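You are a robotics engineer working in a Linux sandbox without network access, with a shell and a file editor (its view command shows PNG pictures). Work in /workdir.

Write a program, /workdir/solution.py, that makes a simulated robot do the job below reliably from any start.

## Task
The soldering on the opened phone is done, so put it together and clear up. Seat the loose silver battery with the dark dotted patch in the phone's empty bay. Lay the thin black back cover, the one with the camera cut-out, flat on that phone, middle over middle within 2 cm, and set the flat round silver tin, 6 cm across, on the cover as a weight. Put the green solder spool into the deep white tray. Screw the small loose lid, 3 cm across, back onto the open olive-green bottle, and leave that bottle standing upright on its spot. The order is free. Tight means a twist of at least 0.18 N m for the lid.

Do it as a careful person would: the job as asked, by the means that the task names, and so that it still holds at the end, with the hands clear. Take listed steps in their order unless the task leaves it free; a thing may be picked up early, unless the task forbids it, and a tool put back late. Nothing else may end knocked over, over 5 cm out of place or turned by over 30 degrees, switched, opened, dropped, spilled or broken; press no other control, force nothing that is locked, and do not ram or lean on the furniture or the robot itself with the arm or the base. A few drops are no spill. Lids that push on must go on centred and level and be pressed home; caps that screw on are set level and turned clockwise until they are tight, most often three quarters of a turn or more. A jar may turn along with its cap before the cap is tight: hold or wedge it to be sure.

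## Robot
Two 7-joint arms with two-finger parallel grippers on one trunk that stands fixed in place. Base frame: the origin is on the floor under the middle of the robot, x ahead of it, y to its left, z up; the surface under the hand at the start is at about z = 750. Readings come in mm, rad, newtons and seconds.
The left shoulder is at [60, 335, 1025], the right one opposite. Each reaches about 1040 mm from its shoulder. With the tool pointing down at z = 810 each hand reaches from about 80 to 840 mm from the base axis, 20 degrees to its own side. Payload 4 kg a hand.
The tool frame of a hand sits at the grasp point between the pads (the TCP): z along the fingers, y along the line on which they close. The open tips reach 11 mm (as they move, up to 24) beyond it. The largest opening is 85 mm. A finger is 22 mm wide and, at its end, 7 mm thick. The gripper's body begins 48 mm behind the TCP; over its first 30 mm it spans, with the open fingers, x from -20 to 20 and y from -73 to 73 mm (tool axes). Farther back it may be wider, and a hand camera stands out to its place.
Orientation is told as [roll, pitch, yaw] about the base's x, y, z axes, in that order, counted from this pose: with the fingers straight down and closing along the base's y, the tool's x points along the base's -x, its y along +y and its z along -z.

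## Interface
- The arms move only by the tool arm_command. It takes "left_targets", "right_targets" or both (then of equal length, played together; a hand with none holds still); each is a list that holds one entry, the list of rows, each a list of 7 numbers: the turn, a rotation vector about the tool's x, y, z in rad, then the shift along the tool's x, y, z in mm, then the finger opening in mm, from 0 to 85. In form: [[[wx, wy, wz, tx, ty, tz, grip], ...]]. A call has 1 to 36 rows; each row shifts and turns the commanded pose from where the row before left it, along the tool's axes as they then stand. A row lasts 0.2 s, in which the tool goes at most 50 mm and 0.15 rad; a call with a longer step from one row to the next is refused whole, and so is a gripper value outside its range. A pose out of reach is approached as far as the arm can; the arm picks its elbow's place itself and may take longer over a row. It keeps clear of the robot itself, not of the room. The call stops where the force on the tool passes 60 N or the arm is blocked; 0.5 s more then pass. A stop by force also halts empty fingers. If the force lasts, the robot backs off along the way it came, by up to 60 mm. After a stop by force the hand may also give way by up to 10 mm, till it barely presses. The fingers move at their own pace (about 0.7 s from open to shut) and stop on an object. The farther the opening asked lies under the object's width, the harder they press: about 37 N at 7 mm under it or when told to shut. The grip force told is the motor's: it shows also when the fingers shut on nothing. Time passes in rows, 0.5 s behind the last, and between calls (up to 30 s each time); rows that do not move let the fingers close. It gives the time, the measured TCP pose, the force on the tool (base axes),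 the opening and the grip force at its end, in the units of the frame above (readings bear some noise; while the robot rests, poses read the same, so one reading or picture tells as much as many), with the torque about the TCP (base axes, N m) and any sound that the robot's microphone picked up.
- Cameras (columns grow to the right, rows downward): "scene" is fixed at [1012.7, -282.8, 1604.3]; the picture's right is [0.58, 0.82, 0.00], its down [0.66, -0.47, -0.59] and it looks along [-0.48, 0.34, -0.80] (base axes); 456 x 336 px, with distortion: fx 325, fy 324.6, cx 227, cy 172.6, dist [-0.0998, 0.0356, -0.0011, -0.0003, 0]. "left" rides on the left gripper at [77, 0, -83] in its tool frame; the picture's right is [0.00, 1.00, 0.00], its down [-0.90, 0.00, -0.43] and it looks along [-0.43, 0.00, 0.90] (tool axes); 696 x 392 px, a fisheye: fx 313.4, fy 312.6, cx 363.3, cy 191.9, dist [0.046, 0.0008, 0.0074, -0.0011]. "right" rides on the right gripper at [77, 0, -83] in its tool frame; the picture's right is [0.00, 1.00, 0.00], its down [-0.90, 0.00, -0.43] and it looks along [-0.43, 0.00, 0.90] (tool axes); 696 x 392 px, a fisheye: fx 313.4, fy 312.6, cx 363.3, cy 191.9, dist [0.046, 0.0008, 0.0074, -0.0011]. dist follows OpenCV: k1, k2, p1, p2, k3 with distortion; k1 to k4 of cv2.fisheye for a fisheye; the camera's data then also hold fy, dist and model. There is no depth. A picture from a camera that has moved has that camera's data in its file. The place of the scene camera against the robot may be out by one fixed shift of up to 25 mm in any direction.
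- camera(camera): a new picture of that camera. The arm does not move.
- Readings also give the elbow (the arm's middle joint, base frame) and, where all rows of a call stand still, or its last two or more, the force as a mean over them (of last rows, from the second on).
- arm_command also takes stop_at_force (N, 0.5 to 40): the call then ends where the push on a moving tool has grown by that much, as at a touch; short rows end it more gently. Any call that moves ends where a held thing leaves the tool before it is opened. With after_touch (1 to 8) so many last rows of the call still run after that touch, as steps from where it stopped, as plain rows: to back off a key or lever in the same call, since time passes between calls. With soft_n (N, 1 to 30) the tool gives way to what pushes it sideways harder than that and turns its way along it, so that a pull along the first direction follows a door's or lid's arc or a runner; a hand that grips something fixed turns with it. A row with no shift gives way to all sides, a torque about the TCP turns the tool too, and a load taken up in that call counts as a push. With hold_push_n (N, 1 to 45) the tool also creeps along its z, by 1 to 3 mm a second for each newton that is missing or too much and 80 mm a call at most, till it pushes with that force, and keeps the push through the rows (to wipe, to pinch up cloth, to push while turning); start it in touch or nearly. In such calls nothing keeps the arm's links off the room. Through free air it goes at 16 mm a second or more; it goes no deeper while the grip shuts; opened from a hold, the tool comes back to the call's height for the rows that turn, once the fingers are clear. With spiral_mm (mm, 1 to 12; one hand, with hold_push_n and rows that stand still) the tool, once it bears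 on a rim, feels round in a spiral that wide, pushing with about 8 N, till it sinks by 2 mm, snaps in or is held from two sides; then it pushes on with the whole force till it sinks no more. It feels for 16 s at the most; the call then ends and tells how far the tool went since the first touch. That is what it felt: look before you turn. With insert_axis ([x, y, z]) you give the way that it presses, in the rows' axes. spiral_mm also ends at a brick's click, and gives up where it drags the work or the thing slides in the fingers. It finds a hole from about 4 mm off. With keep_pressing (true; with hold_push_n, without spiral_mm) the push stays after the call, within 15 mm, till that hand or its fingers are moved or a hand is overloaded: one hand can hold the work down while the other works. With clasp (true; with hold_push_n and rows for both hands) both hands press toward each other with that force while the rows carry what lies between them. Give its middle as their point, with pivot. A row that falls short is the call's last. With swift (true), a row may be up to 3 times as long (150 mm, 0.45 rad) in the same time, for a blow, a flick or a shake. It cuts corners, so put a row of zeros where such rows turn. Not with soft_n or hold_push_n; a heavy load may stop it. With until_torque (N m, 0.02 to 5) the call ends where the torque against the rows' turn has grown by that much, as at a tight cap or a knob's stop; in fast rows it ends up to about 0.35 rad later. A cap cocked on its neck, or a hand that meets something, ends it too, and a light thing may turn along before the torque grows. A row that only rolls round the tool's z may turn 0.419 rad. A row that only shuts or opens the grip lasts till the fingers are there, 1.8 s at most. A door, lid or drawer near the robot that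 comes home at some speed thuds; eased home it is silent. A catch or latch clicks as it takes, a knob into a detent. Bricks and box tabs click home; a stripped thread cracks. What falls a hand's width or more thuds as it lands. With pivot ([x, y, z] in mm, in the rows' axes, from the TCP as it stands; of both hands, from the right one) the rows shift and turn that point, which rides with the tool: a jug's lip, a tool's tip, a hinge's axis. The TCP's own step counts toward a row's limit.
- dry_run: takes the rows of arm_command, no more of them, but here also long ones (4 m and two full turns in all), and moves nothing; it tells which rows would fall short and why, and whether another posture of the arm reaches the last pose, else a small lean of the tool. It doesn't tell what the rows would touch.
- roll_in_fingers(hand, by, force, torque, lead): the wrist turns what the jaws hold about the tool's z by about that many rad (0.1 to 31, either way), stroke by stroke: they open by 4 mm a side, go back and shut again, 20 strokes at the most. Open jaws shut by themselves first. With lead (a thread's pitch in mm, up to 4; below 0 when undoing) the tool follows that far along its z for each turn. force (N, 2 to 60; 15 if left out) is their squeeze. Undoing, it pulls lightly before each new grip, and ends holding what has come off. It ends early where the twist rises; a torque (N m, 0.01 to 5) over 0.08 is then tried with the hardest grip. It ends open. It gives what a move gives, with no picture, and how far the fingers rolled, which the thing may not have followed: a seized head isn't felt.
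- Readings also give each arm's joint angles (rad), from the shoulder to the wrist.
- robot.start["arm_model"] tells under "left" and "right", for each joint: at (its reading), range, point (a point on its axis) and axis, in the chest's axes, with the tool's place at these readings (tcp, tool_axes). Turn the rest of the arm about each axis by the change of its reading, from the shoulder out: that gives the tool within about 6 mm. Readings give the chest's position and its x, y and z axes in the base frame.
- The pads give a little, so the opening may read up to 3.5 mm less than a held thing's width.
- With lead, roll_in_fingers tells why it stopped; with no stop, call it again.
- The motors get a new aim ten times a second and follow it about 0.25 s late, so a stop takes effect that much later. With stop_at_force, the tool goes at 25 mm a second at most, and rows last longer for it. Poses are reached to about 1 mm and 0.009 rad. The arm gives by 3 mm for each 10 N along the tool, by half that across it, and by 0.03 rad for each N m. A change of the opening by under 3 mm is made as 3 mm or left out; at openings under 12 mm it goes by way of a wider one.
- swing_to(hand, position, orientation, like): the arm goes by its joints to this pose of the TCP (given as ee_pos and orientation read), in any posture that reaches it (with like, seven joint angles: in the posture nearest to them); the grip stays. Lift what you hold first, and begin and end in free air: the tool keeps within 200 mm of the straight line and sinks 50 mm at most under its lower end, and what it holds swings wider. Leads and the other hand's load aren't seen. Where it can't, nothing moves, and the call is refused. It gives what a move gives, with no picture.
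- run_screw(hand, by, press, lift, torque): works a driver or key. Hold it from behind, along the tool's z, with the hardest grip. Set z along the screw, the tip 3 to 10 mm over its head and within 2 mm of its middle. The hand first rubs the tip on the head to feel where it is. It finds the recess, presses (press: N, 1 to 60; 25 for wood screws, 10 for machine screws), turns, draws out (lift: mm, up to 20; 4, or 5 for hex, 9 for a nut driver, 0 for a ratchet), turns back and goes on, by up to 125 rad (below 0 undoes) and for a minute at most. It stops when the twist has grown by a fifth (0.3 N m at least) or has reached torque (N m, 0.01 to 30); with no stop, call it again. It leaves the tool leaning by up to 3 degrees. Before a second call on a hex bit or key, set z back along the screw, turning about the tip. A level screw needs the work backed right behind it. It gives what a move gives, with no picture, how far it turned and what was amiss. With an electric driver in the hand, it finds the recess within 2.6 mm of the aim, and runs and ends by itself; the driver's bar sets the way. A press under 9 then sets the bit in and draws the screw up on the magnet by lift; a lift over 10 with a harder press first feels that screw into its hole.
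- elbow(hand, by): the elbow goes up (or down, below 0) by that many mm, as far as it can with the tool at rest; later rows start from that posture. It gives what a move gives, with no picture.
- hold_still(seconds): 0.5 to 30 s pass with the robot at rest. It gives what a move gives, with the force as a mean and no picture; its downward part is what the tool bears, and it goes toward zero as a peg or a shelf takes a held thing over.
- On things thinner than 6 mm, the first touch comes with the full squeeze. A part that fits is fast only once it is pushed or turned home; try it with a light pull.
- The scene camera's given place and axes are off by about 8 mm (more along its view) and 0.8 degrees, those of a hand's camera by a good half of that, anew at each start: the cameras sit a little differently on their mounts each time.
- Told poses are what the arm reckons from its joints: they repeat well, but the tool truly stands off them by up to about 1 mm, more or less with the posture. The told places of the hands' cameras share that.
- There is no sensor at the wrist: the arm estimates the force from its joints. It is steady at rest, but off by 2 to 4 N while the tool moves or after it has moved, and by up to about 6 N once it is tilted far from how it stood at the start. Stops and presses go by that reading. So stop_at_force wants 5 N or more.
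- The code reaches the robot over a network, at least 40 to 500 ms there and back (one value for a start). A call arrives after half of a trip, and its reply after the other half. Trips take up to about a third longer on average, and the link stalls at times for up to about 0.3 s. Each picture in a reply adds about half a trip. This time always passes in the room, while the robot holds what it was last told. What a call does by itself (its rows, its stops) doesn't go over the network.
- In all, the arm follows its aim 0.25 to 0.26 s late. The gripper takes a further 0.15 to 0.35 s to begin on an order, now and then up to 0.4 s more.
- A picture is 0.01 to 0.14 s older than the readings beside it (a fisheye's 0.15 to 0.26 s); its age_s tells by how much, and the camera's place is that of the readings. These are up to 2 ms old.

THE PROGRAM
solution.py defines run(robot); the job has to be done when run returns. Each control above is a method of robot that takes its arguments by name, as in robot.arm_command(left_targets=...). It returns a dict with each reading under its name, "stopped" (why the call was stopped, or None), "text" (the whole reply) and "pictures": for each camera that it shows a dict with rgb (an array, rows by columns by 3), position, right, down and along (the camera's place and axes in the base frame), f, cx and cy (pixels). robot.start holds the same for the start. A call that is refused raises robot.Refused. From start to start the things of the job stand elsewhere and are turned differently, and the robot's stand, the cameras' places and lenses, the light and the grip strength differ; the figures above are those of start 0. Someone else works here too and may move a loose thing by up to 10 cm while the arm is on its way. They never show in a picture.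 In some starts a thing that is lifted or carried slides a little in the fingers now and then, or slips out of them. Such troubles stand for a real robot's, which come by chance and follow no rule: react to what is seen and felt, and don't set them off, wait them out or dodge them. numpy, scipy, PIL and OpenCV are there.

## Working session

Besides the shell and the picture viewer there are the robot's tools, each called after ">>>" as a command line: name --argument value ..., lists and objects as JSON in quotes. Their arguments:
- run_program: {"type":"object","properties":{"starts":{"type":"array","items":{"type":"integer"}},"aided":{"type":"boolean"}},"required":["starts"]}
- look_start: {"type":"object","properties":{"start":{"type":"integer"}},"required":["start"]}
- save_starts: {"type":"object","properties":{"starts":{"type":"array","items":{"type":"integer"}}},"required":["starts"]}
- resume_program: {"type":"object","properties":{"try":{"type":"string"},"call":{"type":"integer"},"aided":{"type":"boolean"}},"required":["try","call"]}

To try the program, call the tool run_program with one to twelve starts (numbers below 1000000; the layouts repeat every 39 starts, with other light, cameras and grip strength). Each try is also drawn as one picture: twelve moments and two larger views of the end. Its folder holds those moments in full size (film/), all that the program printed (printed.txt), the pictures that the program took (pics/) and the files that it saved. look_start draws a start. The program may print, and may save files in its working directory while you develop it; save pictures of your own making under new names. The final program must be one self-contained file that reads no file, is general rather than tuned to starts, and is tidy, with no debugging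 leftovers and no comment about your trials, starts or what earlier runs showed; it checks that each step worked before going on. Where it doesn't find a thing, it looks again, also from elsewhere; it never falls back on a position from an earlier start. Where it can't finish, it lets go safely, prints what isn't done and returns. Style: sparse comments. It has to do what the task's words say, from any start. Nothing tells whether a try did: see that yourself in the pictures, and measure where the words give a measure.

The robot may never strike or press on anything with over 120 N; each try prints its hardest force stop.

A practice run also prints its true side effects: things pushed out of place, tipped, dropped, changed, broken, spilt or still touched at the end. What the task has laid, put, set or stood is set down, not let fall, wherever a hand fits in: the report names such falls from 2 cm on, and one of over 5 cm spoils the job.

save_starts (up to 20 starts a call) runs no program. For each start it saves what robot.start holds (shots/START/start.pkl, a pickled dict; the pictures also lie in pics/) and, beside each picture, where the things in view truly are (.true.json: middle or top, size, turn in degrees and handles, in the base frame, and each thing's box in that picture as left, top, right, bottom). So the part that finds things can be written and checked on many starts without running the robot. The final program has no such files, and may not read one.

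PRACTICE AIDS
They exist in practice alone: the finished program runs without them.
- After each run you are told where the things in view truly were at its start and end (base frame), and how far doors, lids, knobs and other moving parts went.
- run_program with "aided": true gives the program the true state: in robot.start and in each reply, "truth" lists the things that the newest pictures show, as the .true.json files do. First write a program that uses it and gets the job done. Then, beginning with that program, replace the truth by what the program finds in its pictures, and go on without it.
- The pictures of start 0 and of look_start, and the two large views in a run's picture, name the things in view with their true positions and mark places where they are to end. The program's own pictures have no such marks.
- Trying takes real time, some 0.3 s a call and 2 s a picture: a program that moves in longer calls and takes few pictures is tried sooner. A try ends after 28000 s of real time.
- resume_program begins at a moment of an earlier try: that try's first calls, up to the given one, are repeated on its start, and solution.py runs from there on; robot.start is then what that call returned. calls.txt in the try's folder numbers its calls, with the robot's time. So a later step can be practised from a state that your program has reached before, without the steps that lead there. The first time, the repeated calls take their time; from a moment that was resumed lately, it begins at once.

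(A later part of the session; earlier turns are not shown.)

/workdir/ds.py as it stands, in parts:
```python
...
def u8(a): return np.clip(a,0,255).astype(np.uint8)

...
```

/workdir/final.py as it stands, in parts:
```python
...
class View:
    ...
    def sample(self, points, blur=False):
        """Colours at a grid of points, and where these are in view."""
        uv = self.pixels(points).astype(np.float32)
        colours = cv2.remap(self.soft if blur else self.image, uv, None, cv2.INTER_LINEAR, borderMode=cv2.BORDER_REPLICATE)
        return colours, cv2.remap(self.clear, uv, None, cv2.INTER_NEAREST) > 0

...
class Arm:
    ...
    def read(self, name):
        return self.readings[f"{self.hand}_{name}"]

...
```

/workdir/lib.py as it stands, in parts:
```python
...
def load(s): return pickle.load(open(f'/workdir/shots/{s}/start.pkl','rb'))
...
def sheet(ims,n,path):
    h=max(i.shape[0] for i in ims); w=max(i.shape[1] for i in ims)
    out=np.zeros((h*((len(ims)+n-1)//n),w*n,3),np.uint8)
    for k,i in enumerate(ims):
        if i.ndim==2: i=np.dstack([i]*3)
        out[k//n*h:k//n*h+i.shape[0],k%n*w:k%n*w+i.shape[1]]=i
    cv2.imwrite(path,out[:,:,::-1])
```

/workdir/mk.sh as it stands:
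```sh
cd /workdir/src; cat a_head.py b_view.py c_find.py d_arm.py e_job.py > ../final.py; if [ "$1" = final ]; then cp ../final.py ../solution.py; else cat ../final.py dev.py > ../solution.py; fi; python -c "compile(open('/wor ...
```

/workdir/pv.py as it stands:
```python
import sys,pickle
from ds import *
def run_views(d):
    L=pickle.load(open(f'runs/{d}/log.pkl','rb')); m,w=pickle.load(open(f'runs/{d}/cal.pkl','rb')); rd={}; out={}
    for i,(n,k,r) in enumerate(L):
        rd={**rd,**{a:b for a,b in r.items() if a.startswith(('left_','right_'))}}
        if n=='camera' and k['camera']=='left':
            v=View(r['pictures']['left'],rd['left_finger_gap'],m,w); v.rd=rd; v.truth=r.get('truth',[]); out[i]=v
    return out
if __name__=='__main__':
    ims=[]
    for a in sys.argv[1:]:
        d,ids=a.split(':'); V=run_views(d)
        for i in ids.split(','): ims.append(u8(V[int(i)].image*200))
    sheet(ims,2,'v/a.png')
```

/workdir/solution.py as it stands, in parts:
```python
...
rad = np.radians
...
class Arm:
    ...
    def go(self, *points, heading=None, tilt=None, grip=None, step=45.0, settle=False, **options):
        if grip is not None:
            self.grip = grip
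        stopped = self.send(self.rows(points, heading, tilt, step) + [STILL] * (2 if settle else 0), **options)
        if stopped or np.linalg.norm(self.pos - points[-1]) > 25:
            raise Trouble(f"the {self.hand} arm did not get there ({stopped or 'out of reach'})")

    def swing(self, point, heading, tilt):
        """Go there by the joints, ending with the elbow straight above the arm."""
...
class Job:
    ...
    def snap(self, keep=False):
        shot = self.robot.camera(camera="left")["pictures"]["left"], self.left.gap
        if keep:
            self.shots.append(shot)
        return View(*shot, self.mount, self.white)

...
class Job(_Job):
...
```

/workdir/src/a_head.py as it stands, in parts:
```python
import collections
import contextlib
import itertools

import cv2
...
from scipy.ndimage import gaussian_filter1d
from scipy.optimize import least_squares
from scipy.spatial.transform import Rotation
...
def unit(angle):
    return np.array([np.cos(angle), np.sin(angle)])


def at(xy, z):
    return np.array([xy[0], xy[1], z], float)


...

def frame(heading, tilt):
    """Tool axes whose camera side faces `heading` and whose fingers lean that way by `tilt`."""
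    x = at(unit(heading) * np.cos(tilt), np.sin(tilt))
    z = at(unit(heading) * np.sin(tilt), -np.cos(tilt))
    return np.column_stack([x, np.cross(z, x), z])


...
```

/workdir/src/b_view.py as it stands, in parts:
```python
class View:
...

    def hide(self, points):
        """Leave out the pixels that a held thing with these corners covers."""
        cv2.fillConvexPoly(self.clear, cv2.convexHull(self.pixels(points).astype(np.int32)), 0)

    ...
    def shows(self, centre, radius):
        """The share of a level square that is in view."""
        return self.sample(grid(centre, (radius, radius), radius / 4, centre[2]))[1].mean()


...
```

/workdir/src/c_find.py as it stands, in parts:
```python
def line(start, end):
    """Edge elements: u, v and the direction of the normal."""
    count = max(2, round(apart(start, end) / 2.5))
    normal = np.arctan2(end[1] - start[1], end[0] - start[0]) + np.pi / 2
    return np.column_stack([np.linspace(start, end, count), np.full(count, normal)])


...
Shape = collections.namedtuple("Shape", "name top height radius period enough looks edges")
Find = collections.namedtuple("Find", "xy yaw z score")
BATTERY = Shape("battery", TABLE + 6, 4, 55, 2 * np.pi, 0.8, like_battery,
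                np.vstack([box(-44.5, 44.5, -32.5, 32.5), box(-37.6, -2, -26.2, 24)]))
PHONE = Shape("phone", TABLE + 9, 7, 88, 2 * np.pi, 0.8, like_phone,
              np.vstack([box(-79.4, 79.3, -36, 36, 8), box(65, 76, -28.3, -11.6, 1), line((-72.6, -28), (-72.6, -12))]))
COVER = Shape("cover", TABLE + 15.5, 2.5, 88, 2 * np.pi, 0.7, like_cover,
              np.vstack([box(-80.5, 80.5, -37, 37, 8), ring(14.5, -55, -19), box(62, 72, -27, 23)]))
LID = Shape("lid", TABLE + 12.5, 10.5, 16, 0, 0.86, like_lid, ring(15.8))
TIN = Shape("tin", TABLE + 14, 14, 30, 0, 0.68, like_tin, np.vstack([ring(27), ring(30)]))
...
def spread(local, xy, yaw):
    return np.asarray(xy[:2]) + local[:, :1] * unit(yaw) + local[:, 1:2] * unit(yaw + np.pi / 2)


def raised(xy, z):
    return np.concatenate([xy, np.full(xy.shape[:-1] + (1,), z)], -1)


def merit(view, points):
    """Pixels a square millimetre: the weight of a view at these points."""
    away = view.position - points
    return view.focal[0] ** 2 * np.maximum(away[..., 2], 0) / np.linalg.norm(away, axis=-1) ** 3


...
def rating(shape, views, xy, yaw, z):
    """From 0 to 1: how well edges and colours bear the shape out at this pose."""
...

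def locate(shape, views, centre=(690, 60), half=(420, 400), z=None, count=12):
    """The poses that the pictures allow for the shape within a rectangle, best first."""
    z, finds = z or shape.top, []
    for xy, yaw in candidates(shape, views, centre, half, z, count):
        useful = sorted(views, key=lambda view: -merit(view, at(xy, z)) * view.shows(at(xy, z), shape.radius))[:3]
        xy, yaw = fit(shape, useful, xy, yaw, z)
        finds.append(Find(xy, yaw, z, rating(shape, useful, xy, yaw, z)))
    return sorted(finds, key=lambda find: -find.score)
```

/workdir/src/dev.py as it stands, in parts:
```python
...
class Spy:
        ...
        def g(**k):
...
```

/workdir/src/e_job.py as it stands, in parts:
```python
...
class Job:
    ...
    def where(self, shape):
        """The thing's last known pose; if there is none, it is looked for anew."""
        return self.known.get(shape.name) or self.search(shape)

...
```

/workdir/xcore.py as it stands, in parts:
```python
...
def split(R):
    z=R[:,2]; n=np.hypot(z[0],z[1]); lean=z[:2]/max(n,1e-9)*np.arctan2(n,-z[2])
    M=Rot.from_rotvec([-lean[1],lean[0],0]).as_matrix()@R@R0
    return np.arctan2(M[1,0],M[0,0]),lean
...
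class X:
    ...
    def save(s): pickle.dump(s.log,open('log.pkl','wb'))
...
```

View /workdir/v/b.png

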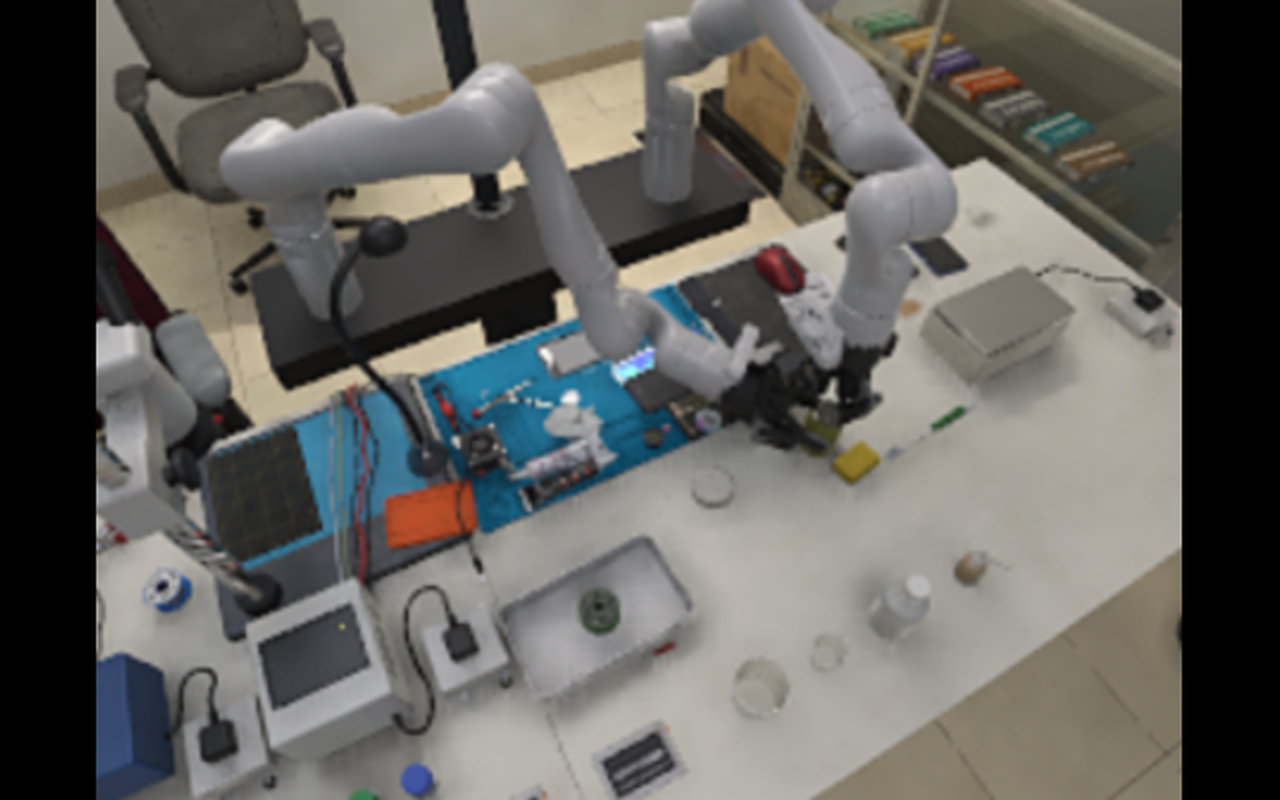

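```bash
cd /workdir && cat > src/exp.py <<'E'

def _real_run(robot):
    job = Job(robot); L,R=job.left,job.right
    R.go(R.pos+[0,0,20],grip=52)
    R.swing([600,0,1000],rad(0),rad(90))
    L.swing([520,190,1000],rad(-90),rad(65))
    L.go(L.pos,settle=True,grip=85); job.snap()
    L.go(L.pos+[0,0,-60],settle=True); job.snap()
    L.go(L.pos+[0,40,150],np.array([520,80,1200.]),heading=rad(-90),tilt=rad(15),settle=True); job.snap()
E
sh mk.sh; cat src/exp.py >> solution.py
```

```text
1045 ../final.py
```

>>> run_program --starts '[0]' --aided true

```text
start 0: the program ran to its end; ended at 22 s after 9 calls; force stops 0; side effects: none; picture: runs/022_start0/film.png
truly, at the start (base frame, mm): phone battery middle [564.0, 221.0, 754.0], turned -90.0 degrees; phone battery bay top [374.0, -55.0, 755.0], turned -90.0 degrees; back cover middle [500.0, 53.0, 765.0], turned -85.0 degrees; opened phone middle [374.0, -37.0, 756.0], turned -90.0 degrees; alcohol pad tin middle [870.0, 209.0, 757.0], turned -20.0 degrees; solder spool middle [480.0, 192.0, 765.0], turned -114.0 degrees; white tray top [679.0, -183.0, 753.0], turned -90.0 degrees; flux bottle middle [701.0, -1.0, 791.0], turned -90.0 degrees; lamp head middle [421.0, -280.0, 1115.0], turned to -0.0 degrees (shut 0.0, open 50.0); crumpled tissue middle [504.0, -122.0, 763.0]; opening pick middle [451.0, -104.0, 753.0], turned -123.0 degrees; gooseneck lamp middle [461.0, -331.0, 947.0], turned -90.0 degrees; silicone repair mat middle [457.0, -77.0, 753.0], turned -90.0 degrees; tweezers middle [420.0, -178.0, 755.0], turned -130.0 degrees; tweezers leg middle [428.0, -175.0, 755.0], turned to -0.0 degrees (shut 0.0, open 4.0); precision screwdriver middle [409.0, -183.0, 762.0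], turned 15.0 degrees
truly, at the end (base frame, mm): phone battery middle [564.0, 221.0, 754.0], turned -90.0 degrees; phone battery bay top [374.0, -55.0, 755.0], turned -90.0 degrees; back cover middle [500.0, 53.0, 765.0], turned -85.0 degrees; opened phone middle [374.0, -37.0, 756.0], turned -90.0 degrees; alcohol pad tin middle [870.0, 209.0, 757.0], turned -20.0 degrees; solder spool middle [480.0, 192.0, 765.0], turned -114.0 degrees; white tray top [679.0, -183.0, 753.0], turned -90.0 degrees; flux bottle middle [701.0, -1.0, 791.0], turned -90.0 degrees; desolder wick reel middle [593.0, 50.0, 766.0], turned -80.0 degrees; rosin pot middle [579.0, -32.0, 758.0], turned -90.0 degrees; board holder middle [565.0, 74.0, 764.0], turned -90.0 degrees; cap of the black glue tube middle [586.0, -109.0, 770.0], turned 26.0 degrees; crumpled tissue middle [504.0, -122.0, 763.0]; phone case middle [462.0, 56.0, 758.0], turned -85.0 degrees; black glue tube middle [587.0, -169.0, 765.0], turned 26.0 degrees; white glue tube middle [553.0, -168.0, 763.0], turned -150.0 degrees
truly, parts that move: lamp head turns from 0 (shut) to 50 (open) degrees: -0 at the start, -0 to -0 on the way, -0 at the end; tweezers leg turns from 0 (shut) to 4 (open) degrees: -0 at the start, -0 to -0 on the way, -0 at the end; secondary mouse button turns from 0 (shut) to 2 (open) degrees: -0 at the start, -0 to -0 on the way, -0 at the end; mouse wheel turns from 0 (shut) to 360 (open) degrees: -0 at the start, -0 to -0 on the way, -0 at the end; holder jaw slides from 0 (shut) to 35 (open) mm: -0 at the start, -0 to -0 on the way, -0 at the end
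solution.py:1088: UserWarning: Gimbal lock detected. Setting third angle to zero since it is not possible to uniquely determine all angles.
  try: _real_run(rb)
t 21.1
```

```bash
cd /workdir && cat > t9.py <<'E'
from pv import *
V=run_views('022_start0'); ims=[]
for k,v in V.items():
    print(k,v.rd['right_ee_pos'],v.rd['right_orientation'],v.position)
k=sorted(V)[0]; v=V[k]; p=np.array(v.rd['right_ee_pos'])
# rectify onto the plane y=0
xs=np.arange(-220,50,0.25); zs=np.arange(130,-70,-0.25)
out=[]
for k in sorted(V)[:2]:
    v=V[k]
    P=np.stack([p[0]+xs[None]+0*zs[:,None],0*xs[None]+0*zs[:,None]+p[1],p[2]+zs[:,None]+0*xs[None]],-1)
    im=u8(np.clip(v.sample(P)[0]/255,0,1)**0.6*255).copy()
    for x in range(-220,50,20):
        c=int((x+220)*4); cv2.line(im,(c,0),(c,800),(255,0,0),1); cv2.putText(im,str(x),(c+2,12),0,0.4,(255,255,0))
    for z in range(-60,130,20):
        r=int((130-z)*4); cv2.line(im,(0,r),(1080,r),(255,0,0),1); cv2.putText(im,str(z),(2,r-2),0,0.4,(255,255,0))
    out.append(im)
from PIL import Image
Image.fromarray(out[0]).save('v/b.png')
sheet([u8(np.clip(v.image/255,0,1)**0.6*255) for v in V.values()],2,'v/a.png')
E
python t9.py
```

```text
5 [599.9, 0.1, 1000.2] [-1.251, 1.569, 1.89] [ 521.   232.2 1104.9]
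7 [599.9, 0.1, 1000.3] [-1.266, 1.569, 1.876] [ 520.7  232.9 1044.4]
9 [599.9, -0.3, 1000.2] [-1.245, 1.569, 1.897] [ 520.1   27.7 1299.5]
```

View /workdir/v/a.png

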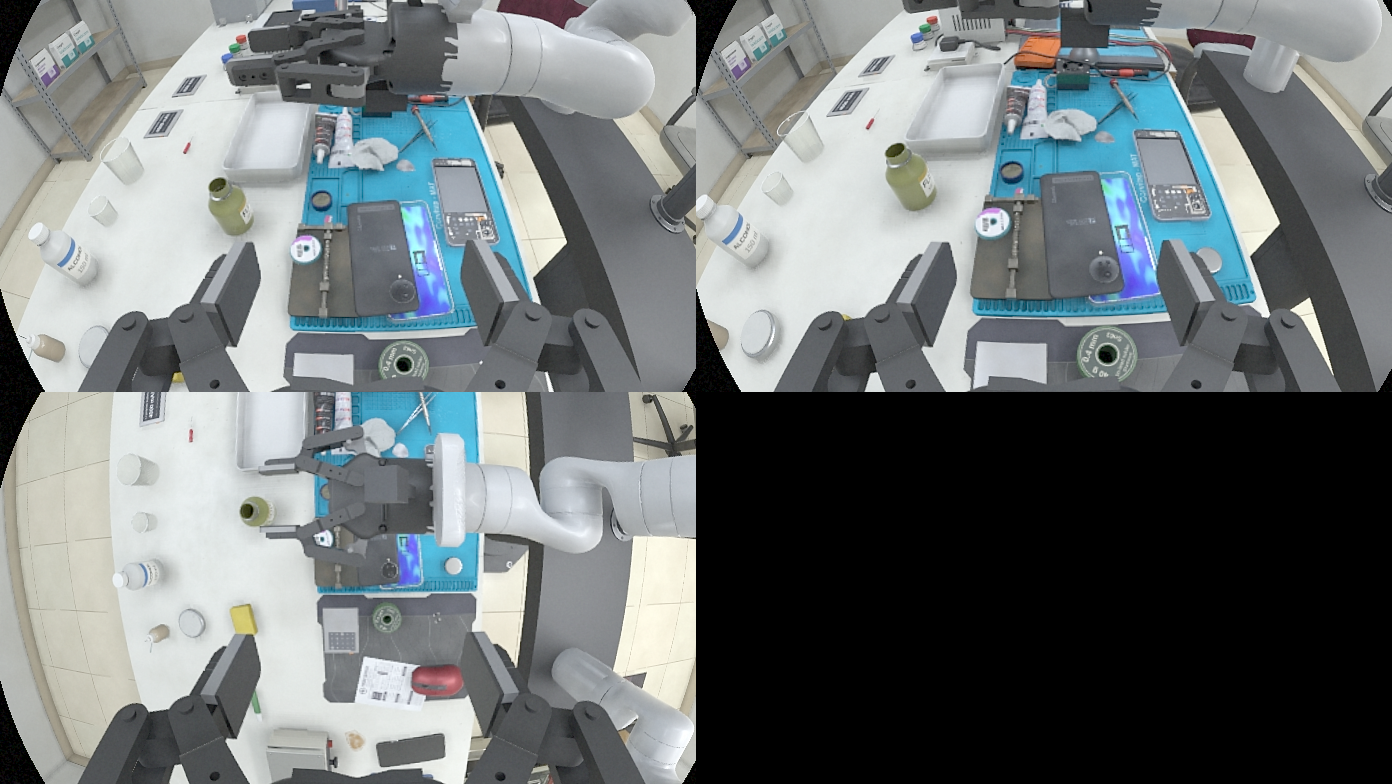

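View /workdir/v/b.png

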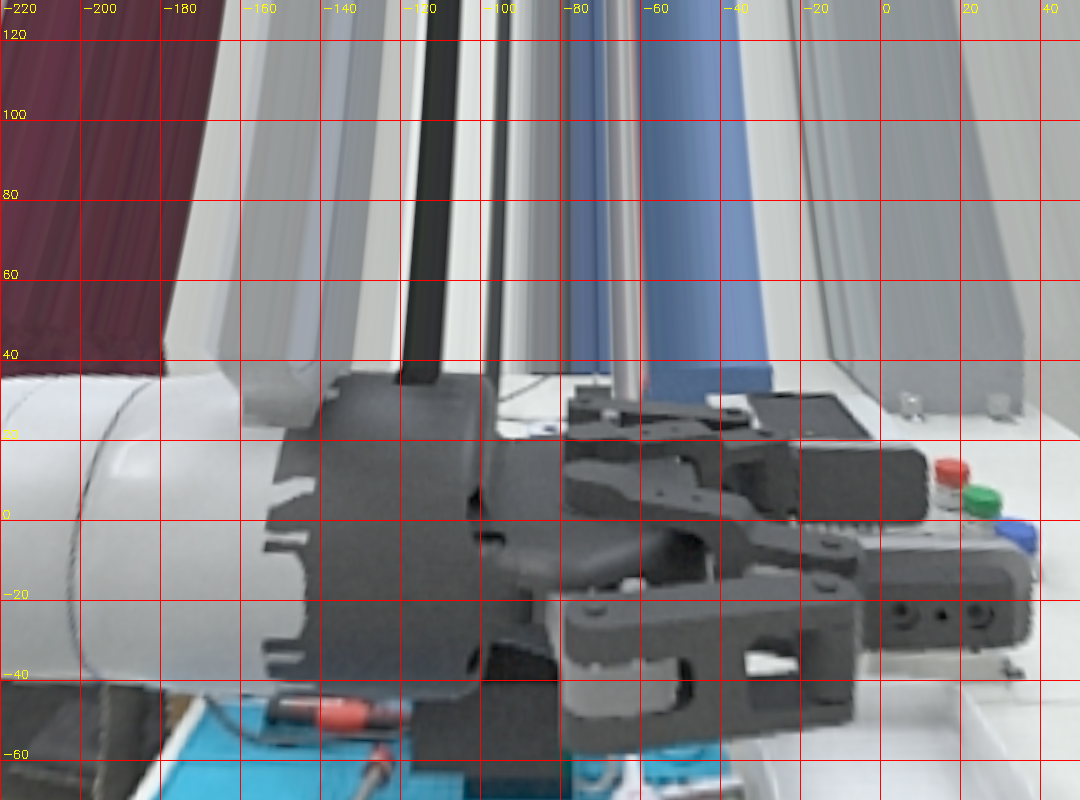

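```bash
cd /workdir && cat > src/exp.py <<'E'

def _real_run(robot):
    job = Job(robot); L,R=job.left,job.right
    R.go(R.pos+[0,0,20],grip=52)
    R.swing([600,-30,1000],rad(0),rad(88))
    L.swing([520,170,1010],rad(-90),rad(95))
    L.go(L.pos,settle=True,grip=85); job.snap()
    L.go(np.array([520,170,960.]),tilt=rad(100),settle=True); job.snap()
E
sh mk.sh; cat src/exp.py >> solution.py
```

```text
1045 ../final.py
```

>>> run_program --starts '[0]' --aided true

```text
start 0: the program ran to its end; ended at 18 s after 7 calls; force stops 0; side effects: none; picture: runs/023_start0/film.png
truly, at the start (base frame, mm): phone battery middle [564.0, 221.0, 754.0], turned -90.0 degrees; phone battery bay top [374.0, -55.0, 755.0], turned -90.0 degrees; back cover middle [500.0, 53.0, 765.0], turned -85.0 degrees; opened phone middle [374.0, -37.0, 756.0], turned -90.0 degrees; alcohol pad tin middle [870.0, 209.0, 757.0], turned -20.0 degrees; solder spool middle [480.0, 192.0, 765.0], turned -114.0 degrees; white tray top [679.0, -183.0, 753.0], turned -90.0 degrees; flux bottle middle [701.0, -1.0, 791.0], turned -90.0 degrees; lamp head middle [421.0, -280.0, 1115.0], turned to -0.0 degrees (shut 0.0, open 50.0); crumpled tissue middle [504.0, -122.0, 763.0]; opening pick middle [451.0, -104.0, 753.0], turned -123.0 degrees; gooseneck lamp middle [461.0, -331.0, 947.0], turned -90.0 degrees; silicone repair mat middle [457.0, -77.0, 753.0], turned -90.0 degrees; tweezers middle [420.0, -178.0, 755.0], turned -130.0 degrees; tweezers leg middle [428.0, -175.0, 755.0], turned to -0.0 degrees (shut 0.0, open 4.0); precision screwdriver middle [409.0, -183.0, 762.0], turned 15.0 degrees
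truly, at the end (base frame, mm): phone battery middle [564.0, 221.0, 754.0], turned -90.0 degrees; phone battery bay top [374.0, -55.0, 755.0], turned -90.0 degrees; back cover middle [500.0, 53.0, 765.0], turned -85.0 degrees; opened phone middle [374.0, -37.0, 756.0], turned -90.0 degrees; alcohol pad tin middle [870.0, 209.0, 757.0], turned -20.0 degrees; solder spool middle [480.0, 192.0, 765.0], turned -114.0 degrees; white tray top [679.0, -183.0, 753.0], turned -90.0 degrees; flux bottle middle [701.0, -1.0, 791.0], turned -90.0 degrees; board holder middle [565.0, 74.0, 764.0], turned -90.0 degrees; mouse pad middle [456.0, 265.0, 751.0], turned -90.0 degrees; desolder wick reel middle [593.0, 50.0, 766.0], turned -80.0 degrees; holder jaw middle [565.0, 33.0, 767.0], slid to -0.0 (shut 0.0, open 35.0); rosin pot middle [579.0, -32.0, 758.0], turned -90.0 degrees; phone case middle [462.0, 56.0, 758.0], turned -85.0 degrees; cap of the black glue tube middle [586.0, -109.0, 770.0], turned 26.0 degrees; sim card holder middle [448.0, 65.0, 755.0], turned -85.0 degrees
truly, parts that move: lamp head turns from 0 (shut) to 50 (open) degrees: -0 at the start, -0 to -0 on the way, -0 at the end; tweezers leg turns from 0 (shut) to 4 (open) degrees: -0 at the start, -0 to -0 on the way, -0 at the end; secondary mouse button turns from 0 (shut) to 2 (open) degrees: -0 at the start, -0 to -0 on the way, -0 at the end; mouse wheel turns from 0 (shut) to 360 (open) degrees: -0 at the start, -0 to -0 on the way, -0 at the end; holder jaw slides from 0 (shut) to 35 (open) mm: -0 at the start, -0 to -0 on the way, -0 at the end
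t 17.6
```

```bash
cd /workdir && sed -i "s/022_start0/023_start0/; s/out\[0\]/out[1]/" t9.py && python t9.py
```

```text
5 [600.0, -30.1, 1000.2] [0.086, 1.533, -3.052] [ 519.8  259.6 1078.9]
7 [600.0, -30.1, 1000.2] [0.082, 1.532, -3.056] [ 520.6  263.8 1021.5]
```

View /workdir/v/b.png

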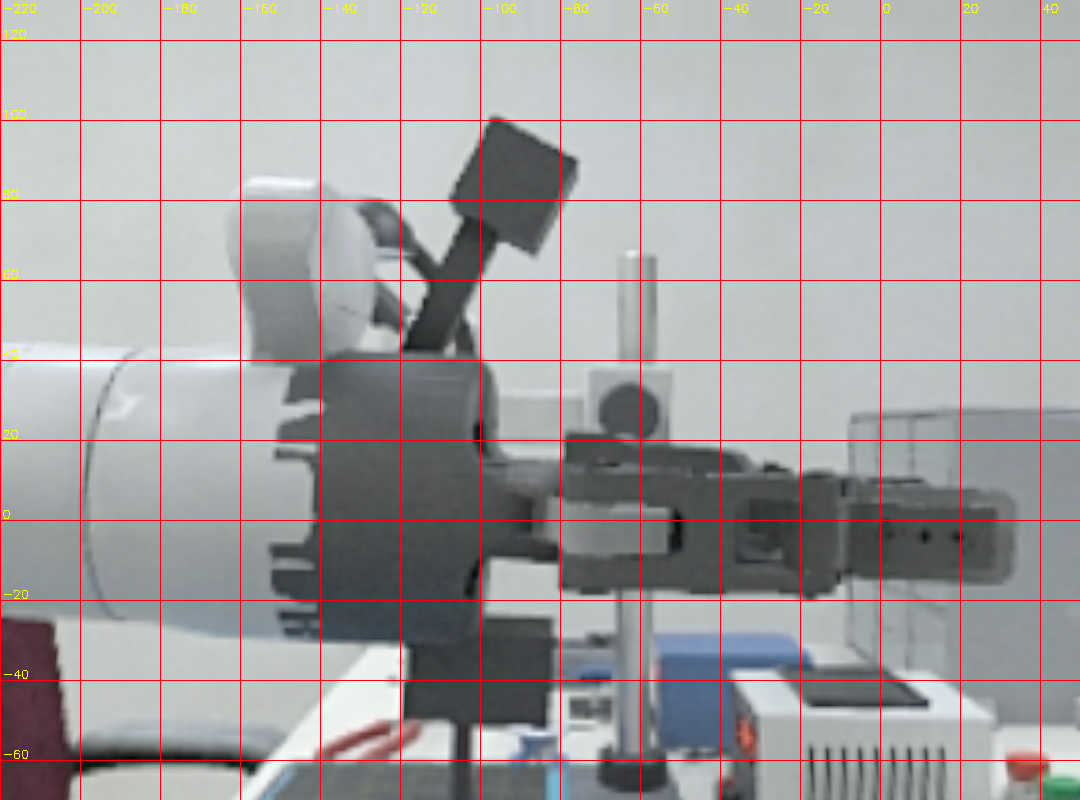

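```bash
cd /workdir && cat > slide.py <<'E'
import sys,pickle,glob,numpy as np
from scipy.spatial.transform import Rotation as Ro
W={'phone battery':65,'back cover':74,'lid':31.5,'alcohol pad tin':60,'solder spool':50,'flux bottle':51.5}
for d in sys.argv[1:]:
    L=pickle.load(open(d+'/log.pkl','rb')); rd={}; cur=None; out=[]
    for i,(n,k,r) in enumerate(L):
        rd.update({a:b for a,b in r.items() if a.startswith('left_')})
        if n=='camera': continue
        p=np.array(rd['left_ee_pos']); R=Ro.from_euler('xyz',rd['left_orientation']).as_matrix()@np.diag([-1,1,-1])
        held=None
        if rd['left_gripper_force']>5:
            for t in r.get('truth',[]):
                if t['name'] in W and abs(rd['left_finger_gap']-W[t['name']])<3 and np.linalg.norm(t['centre']-p)<45: held=t
        if held:
            rel=R.T@(held['centre']-p)
            if cur is None or cur[0]!=held['name']: cur=[held['name'],i,rel,held.get('tilt')]
            elif np.linalg.norm(rel-cur[2])>2 or abs(held.get('tilt',0)-cur[3])>2:
                out.append(f"{cur[0]}@{i} {np.round(cur[2]).tolist()}->{np.round(rel).tolist()} tilt {cur[3]}->{held.get('tilt')}"); cur[2:]=rel,held.get('tilt')
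        elif rd['left_gripper_force']<5: cur=None
        if 'left the tool' in (r.get('stopped') or ''): out.append(f"SLIP {cur and cur[0]}@{i}(grip@{cur and cur[1]})")
    print(d,'; '.join(out))
E
python slide.py runs/01[5-9]_* runs/02[01]_* 2>&1 | cut -c1-900
```

```text
runs/015_start27 
runs/015_start6 
runs/015_start9 
runs/016_start17 
runs/016_start29 
runs/016_start40 
runs/016_start41 
runs/016_start43 
runs/016_start58 
runs/016_start62 
runs/016_start72 
runs/016_start77 
runs/016_start9 
runs/017_start0 
runs/017_start17 
runs/017_start21 
Traceback (most recent call last):
  File "/workdir/slide.py", line 5, in <module>
    L=pickle.load(open(d+'/log.pkl','rb')); rd={}; cur=None; out=[]
                  ~~~~^^^^^^^^^^^^^^^^^^^
FileNotFoundError: [Errno 2] No such file or directory: 'runs/018_start0/log.pkl'
```

```bash
cd /workdir && python slide.py runs/021_* 2>&1 | cut -c1-1200; sed -n '/^4[3-9] /,/^5[5] /p' runs/021_start1/trace.txt | cut -c1-200; python - <<'E'
import pickle
L=pickle.load(open('/workdir/runs/021_start1/log.pkl','rb'))
print(L[52][2]['text'][:1500])
E
```

```text
runs/021_start0 
runs/021_start1 SLIP None@52(grip@None); phone battery@75 [2.0, -0.0, 9.0]->[2.0, -0.0, 12.0] tilt 9->6; SLIP None@118(grip@None); lid@244 [0.0, 0.0, 22.0]->[0.0, -1.0, 17.0] tilt 1->2
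runs/021_start2 SLIP None@51(grip@None); lid@184 [0.0, 0.0, 20.0]->[0.0, -0.0, 18.0] tilt 0->0
runs/021_start3 SLIP None@52(grip@None); SLIP None@209(grip@None); lid@260 [3.0, -0.0, 21.0]->[4.0, 0.0, 18.0] tilt 0->0; SLIP lid@264(grip@250); SLIP lid@326(grip@316); SLIP lid@337(grip@336)
43 t86 l go<fly<visit [375.7, -38.8, 895.4] F [-2.4, 0.1, -2.4] g 85.3 q    
44 t92 l go<fly<visit [538.9, 215.4, 894.9] F [-0.1, -1.2, -1.8] g 75.1 q    
45 t93 l go<fly<visit [538.9, 214.9, 839.0] F [-0.4, -1.2, 0.2] g 75.1 q    
46   pic ['visit', 'pick']
     LOC battery 1 0.99 [539.8 214.8] -82.1 z756.0 err [ 0.8 -1.2] -0.1 ztrue [752.0, 756.0] tilt 0 
47 t95 l go<pick<lay_on_phone [539.0, 214.8, 778.1] F [0.3, -0.7, -0.6] g 75.1 q    
48 t98 l touch<pick<lay_on_phone [539.6, 215.4, 766.6] F [0.4, 0.8, 1.9] g 75.5 q  stopped in row 8 (left hand): the force on the tool changed by as much  
49 t98 l go<pick<lay_on_phone [539.9, 214.0, 769.3] F [-1.3, -1.0, 0.1] g 75.1 q    
50 t100 l set_grip<pick<lay_on_phone [540.3, 214.0, 769.9] F [-2.5, 0.0, 0.5] g 64.9 q    
51 t102 l go<carry<lay_on_phone [540.8, 213.0, 812.6] F [-0.3, 0.4, -0.4] g 64.9 q    
52 t103 l go<carry<lay_on_phone [491.0, 133.1, 811.7] F [-0.1, 0.2, 0.3] g 54.1 q  stopped in row 4 (left hand): the held thing left the tool; the comman  
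!!!!! let_go the left arm did not get there (stopped in row 4 (left hand): the held thing left the tool; the commanded pose is now the measured one)
53 t104 l set_grip<let_go<let_go [491.0, 133.4, 811.5] F [0.0, 0.5, 1.0] g 75.1 q    
54 t106 l go<draw_back<let_go [491.2, 133.2, 882.1] F [2.4, -2.5, 0.5] g 75.1 q    
55 t107 l go<draw_back<let_go [491.3, 133.3, 882.1] F [2.3, -2.5, 0.6] g 85.3 q    
t: 103.0
left_ee_pos: [491.0, 133.1, 811.7]
left_orientation: [-0.002, 0.002, -1.466]
left_wrist_force: [-0.1, 0.2, 0.3]
left_torque: [0.02, 0.09, 0.03]
left_finger_gap: 54.1
left_gripper_force: 0.1
left_joint angles: [1.051, 0.911, 1.068, 1.754, -0.913, 1.065, -1.325]
left_elbow: [233.8, 43.1, 1278.2]
right_ee_pos: [730.3, -190.0, 1240.2]
right_orientation: [0.004, 1.08, -2.927]
right_wrist_force: [2.7, 0.6, 0.3]
right_torque: [-0.44, 0.3, 0.3]
right_finger_gap: 30.3
right_gripper_force: 0.0
right_joint angles: [0.209, 0.241, 0.012, 1.48, -0.04, 0.34, 0.044]
right_elbow: [159.9, -314.1, 1432.8]
left joints allow a turn about the tool's z of: [6.109, -1.92]
chest position: [-0.1, -0.4, 1024.8]
chest axes: [[1.0, 0.0, -0.0001], [0.0, 1.0, 0.0001], [0.0001, -0.0001, 1.0]]
stopped in row 4 (left hand): the held thing left the tool; the commanded pose is now the measured one
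```

```bash
cd /workdir && cp -r src src_021 && python - <<'E'
import re
p='src/a_head.py'; s=open(p).read()
s=s.replace("import contextlib\n","import contextlib\nimport copy\n").replace("import least_squares","import least_squares, minimize")
s=s.replace('''def frame(heading, tilt):
    """Tool axes whose camera side faces `heading` and whose fingers lean that way by `tilt`."""
    x = at(unit(heading) * np.cos(tilt), np.sin(tilt))
    z = at(unit(heading) * np.sin(tilt), -np.cos(tilt))
    return np.column_stack([x, np.cross(z, x), z])
''','''def tipped(lean):
    """The turn by a rotation vector that lies level."""
    return Rotation.from_rotvec(at(lean, 0)).as_matrix()


def frame(heading, tilt, roll=0.0):
    """Tool axes whose camera side faces `heading` and whose fingers point that way by `tilt`."""
    x = at(unit(heading) * np.cos(tilt), np.sin(tilt))
    z = at(unit(heading) * np.sin(tilt), -np.cos(tilt))
    return tipped(unit(heading) * roll) @ np.column_stack([x, np.cross(z, x), z])
''')
open(p,'w').write(s)
p='src/b_view.py'; s=open(p).read()
s=s.replace('''    def hide(self, points):''','''    def levelled(self, thing):
        """This view in a world that is turned so that the leaning thing lies level."""
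        view, back, centre = copy.copy(self), tipped(thing.lean).T, at(thing.xy, thing.z)
        view.position, view.axes = centre + back @ (self.position - centre), back @ self.axes
        return view

    def hide(self, points):''')
open(p,'w').write(s)
p='src/c_find.py'; s=open(p).read()
s=s.replace('''"xy yaw z score")''','''"xy yaw z score lean", defaults=[np.zeros(2)])''')
s=s.replace('''def locate(shape, views,''','''def best_views(shape, views, point):
    return sorted(views, key=lambda view: -merit(view, point) * view.shows(point, shape.radius))[:3]


def locate(shape, views,''')
s=s.replace('''sorted(views, key=lambda view: -merit(view, at(xy, z)) * view.shows(at(xy, z), shape.radius))[:3]''','''best_views(shape, views, at(xy, z))''')
s+='''

def settle(shape, views, find):
    """Fit height and lean as well, for a thing that may have come to lie on others."""
    views, normals = best_views(shape, views, at(find.xy, find.z)), unit(shape.edges[:, 2]).T

    def moved(step):
        return Find(find.xy + step[:2], find.yaw + step[2] / shape.radius, find.z + step[3], 0, step[4:] / shape.radius)

    def dullness(step, widths):
        pose, total = moved(step), 0.0
        rings = [spread(shape.edges[:, :2] + width * normals, pose.xy, pose.yaw) for width in np.r_[widths, -widths]]
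        for view in views:
            colours, seen = view.levelled(pose).sample(raised(np.array(rings), pose.z), blur=True)
            change = np.linalg.norm(np.subtract(*np.split(np.sqrt(colours + 0.02), 2)), axis=2)
            total -= np.mean(np.where(seen.all(axis=0), np.tanh(change / 0.2), 0.3))
        return total

    step = np.zeros(6)
    for widths, size in (((1, 2, 3), 5), ((0.6, 1.2, 2), 3), ((0.5, 1), 1.5)):
        start = step + size * np.vstack([np.zeros(6), np.eye(6)])
        step = minimize(dullness, step, (np.array(widths),), "Nelder-Mead",
                        options={"initial_simplex": start, "xatol": 0.1, "fatol": 1e-3}).x
    pose = moved(step)
    return pose._replace(score=rating(shape, [view.levelled(pose) for view in views], *pose[:3]))
'''
open(p,'w').write(s)
E
sh mk.sh; head -20 ds.py; grep -n "look_round" runs/021_start[123]/trace.txt | grep pic | cut -c1-80 | head -20
```

```text
1086 ../final.py
import pickle,glob,os,sys,time
import numpy as np,cv2
from lib import sheet
_src=''.join(open('/workdir/src/'+f).read() for f in ('a_head.py','b_view.py','c_find.py') if os.path.exists('/workdir/src/'+f))
exec(compile(_src,'parts','exec'))
def shots(f):
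    out=[];rd={};T={}
    for n,k,r in pickle.load(open(f,'rb')):
        rd={**rd,**{a:b for a,b in r.items() if a.startswith(('left_','right_'))}}
        for t in r.get('truth',[]):
            if t['name']=='lid' and t['centre'][0]>900: continue
            if t['name']=='white tray' and 'top' not in t: t={**t,'top':t['centre']}
            T={**T,t['name']:t}
        if n=='camera' and k['camera']=='left': out.append((r['pictures']['left'],rd,T))
    return [(p,r,{**T,**t}) for p,r,t in out]
RUNS=[f for f in sorted(glob.glob('/workdir/runs/01[56]*/log.pkl')) if '015_start9' not in f and 'start17' not in f]
def mount_of(f,S):
    c=f[:-7]+'mount2.npy'
    if not os.path.exists(c): np.save(c,calibrate([View(p,r['left_finger_gap']) for p,r,T in S]))
    return np.load(c)
runs/021_start1/trace.txt:77:59   pic ['look_round', 'search']
runs/021_start1/trace.txt:80:62   pic ['look_round', 'search']
runs/021_start1/trace.txt:159:125   pic ['look_round', 'search']
runs/021_start1/trace.txt:162:128   pic ['look_round', 'search']
runs/021_start1/trace.txt:185:147   pic ['look_round', 'work_spot']
runs/021_start1/trace.txt:188:150   pic ['look_round', 'work_spot']
runs/021_start2/trace.txt:76:58   pic ['look_round', 'search']
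runs/021_start2/trace.txt:79:61   pic ['look_round', 'search']
runs/021_start3/trace.txt:77:59   pic ['look_round', 'search']
runs/021_start3/trace.txt:80:62   pic ['look_round', 'search']
runs/021_start3/trace.txt:95:73   pic ['look_round', 'search']
runs/021_start3/trace.txt:98:76   pic ['look_round', 'search']
runs/021_start3/trace.txt:107:83   pic ['look_round', 'search']
runs/021_start3/trace.txt:110:86   pic ['look_round', 'search']
runs/021_start3/trace.txt:119:93   pic ['look_round', 'search']
runs/021_start3/trace.txt:122:96   pic ['look_round', 'search']
runs/021_start3/trace.txt:131:103   pic ['look_round', 'search']
runs/021_start3/trace.txt:134:106   pic ['look_round', 'search']
runs/021_start3/trace.txt:151:118   pic ['look_round', 'search']
runs/021_start3/trace.txt:154:121   pic ['look_round', 'search']
```

```bash
cd /workdir && cat > t10.py <<'E'
from pv import *
N={'battery':'phone battery','phone':'opened phone','cover':'back cover','lid':'lid','tin':'alcohol pad tin','spool':'solder spool','bottle':'flux bottle'}
def go(d,ids,shape,rises=(0,8,16)):
    V=run_views(d); vs=[V[i] for i in ids]
    t=[t for v in vs for t in v.truth if t['name']==N[shape.name]][0]
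    print(d,ids,shape.name,t['centre'],t.get('yaw'),t['foot_top_z'],'tilt',t.get('tilt'))
    for r in rises:
        t0=time.time(); F=locate(shape,vs,t['centre'][:2],(170,170),shape.top+r); f=F[0]; t1=time.time(); g=settle(shape,vs,f)
        print('  ',r,'%.2f (%.2f)'%(f.score,F[1].score),np.round(f.xy-t['centre'][:2],1),'->','%.2f'%g.score,np.round(g.xy-t['centre'][:2],1),'yaw %.1f z %.1f'%(np.degrees(g.yaw),g.z),np.round(np.degrees(g.lean),1),'%.1fs %.1fs'%(t1-t0,time.time()-t1))
    return vs
if __name__=='__main__':
    a=go('021_start1',(59,62),BATTERY); b=go('021_start3',(59,62),BATTERY); go('021_start3',(73,76),BATTERY); go('021_start2',(58,61),BATTERY)
    go('021_start1',(125,128),TIN); go('021_start1',(59,62),COVER,(0,-8)); go('021_start3',(59,62),LID,(0,8)); go('021_start1',(59,62),PHONE,(0,))
    sheet([u8(v.image*200) for v in a+b],2,'v/a.png')
E
python t10.py
```

```text
021_start1 (59, 62) battery [511.0, 174.0, 761.0] -83.0 [752.0, 771.0] tilt 9
   0 0.97 (0.32) [ 0.4 -1. ] -> 0.98 [ 0.3 -1.2] yaw -83.1 z 762.8 [-9.  -0.2] 0.5s 0.1s
   8 0.87 (0.54) [ 0. -1.] -> 0.98 [ 0.3 -1.2] yaw -83.1 z 763.1 [-9.4  0.1] 0.5s 0.1s
   16 0.75 (0.63) [ 0.  -0.2] -> 0.79 [-0.4 -0.6] yaw -82.4 z 774.5 [-3.5 11.3] 0.5s 0.2s
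021_start3 (59, 62) battery [527.0, 128.0, 768.0] -95.0 [761.0, 775.0] tilt 5
   0 0.95 (0.52) [1.  3.4] -> 0.98 [-1.7  0.7] yaw -94.9 z 769.7 [-2.9 -1.7] 0.5s 0.1s
   8 0.98 (0.52) [-0.8  1.4] -> 0.98 [-1.7  0.7] yaw -95.0 z 769.9 [-2.9 -1. ] 0.5s 0.1s
   16 0.97 (0.61) [-1.8  0.6] -> 0.98 [-1.7  0.7] yaw -94.9 z 769.3 [-2.5 -1.7] 0.5s 0.1s
021_start3 (73, 76) battery [527.0, 128.0, 768.0] -95.0 [761.0, 775.0] tilt 5
   0 0.90 (0.57) [0.  1.8] -> 0.97 [-1.7  0.4] yaw -95.1 z 770.0 [-1.1 -1.4] 0.5s 0.1s
   8 0.98 (0.60) [-1.4  0.4] -> 0.98 [-1.7  0.4] yaw -95.0 z 769.9 [-1.8 -1.1] 0.5s 0.1s
   16 0.97 (0.61) [-1.6  0.2] -> 0.98 [-1.7  0.4] yaw -95.0 z 770.0 [-1.7 -0.6] 0.5s 0.1s
021_start2 (58, 61) battery [548.0, 251.0, 754.0] 176.0 [752.0, 756.0] tilt 0
   0 0.99 (0.55) [1.2 0.4] -> 0.99 [1.  0.3] yaw 176.5 z 757.0 [ 3.6 -1.6] 0.5s 0.1s
   8 0.97 (0.54) [0.4 1.2] -> 0.99 [1.1 0.3] yaw 176.4 z 756.9 [ 3.2 -1.6] 0.5s 0.1s
   16 0.65 (0.46) [3.4 2. ] -> 0.99 [1.  0.4] yaw 176.5 z 756.8 [ 1.8 -1.9] 0.5s 0.2s
021_start1 (125, 128) tin [648.0, 196.0, 757.0] 102.0 [750.0, 765.0] tilt 0
   0 0.96 (0.03) [ 0.4 -1. ] -> 0.96 [ 0.3 -1.4] yaw -0.1 z 762.9 [ 8.3 -2. ] 0.2s 0.1s
   8 0.96 (0.01) [-0.4 -0.6] -> 0.96 [ 0.2 -1.4] yaw 9.4 z 763.3 [ 9.1 -2.5] 0.2s 0.1s
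   16 0.93 (0.01) [-1.2  1.5] -> 0.94 [0.4 0.4] yaw -1.5 z 777.0 [ 9.4 11.6] 0.2s 0.1s
021_start1 (59, 62) cover [500.0, 52.0, 765.0] -84.0 [763.0, 767.0] tilt 0
   0 0.84 (0.47) [0.4 1. ] -> 0.85 [0.6 0.4] yaw -84.7 z 763.8 [-0.5  0.7] 0.7s 0.1s
   -8 0.92 (0.24) [-0.4 -3. ] -> 0.90 [-0. -5.] yaw -84.4 z 754.1 [-0.6 -0.3] 0.7s 0.2s
021_start3 (59, 62) lid [410.0, 100.0, 758.0] -90.0 [752.0, 763.0] tilt 0
   0 0.98 (0.63) [-2.2  0.7] -> 0.98 [-2.5  0.7] yaw 1.9 z 761.9 [11.   0.8] 0.1s 0.1s
   8 0.98 (0.63) [0.4 0.4] -> 0.98 [-1.   0.5] yaw 49.5 z 766.5 [11.3 -3.4] 0.1s 0.1s
021_start1 (59, 62) phone [374.0, -37.0, 756.0] -90.0 [752.0, 760.0] tilt 0
   0 0.91 (0.83) [ 2.6 -0.8] -> 0.93 [3.1 2.9] yaw -89.6 z 761.5 [-0.2  1.9] 0.7s 0.1s
```

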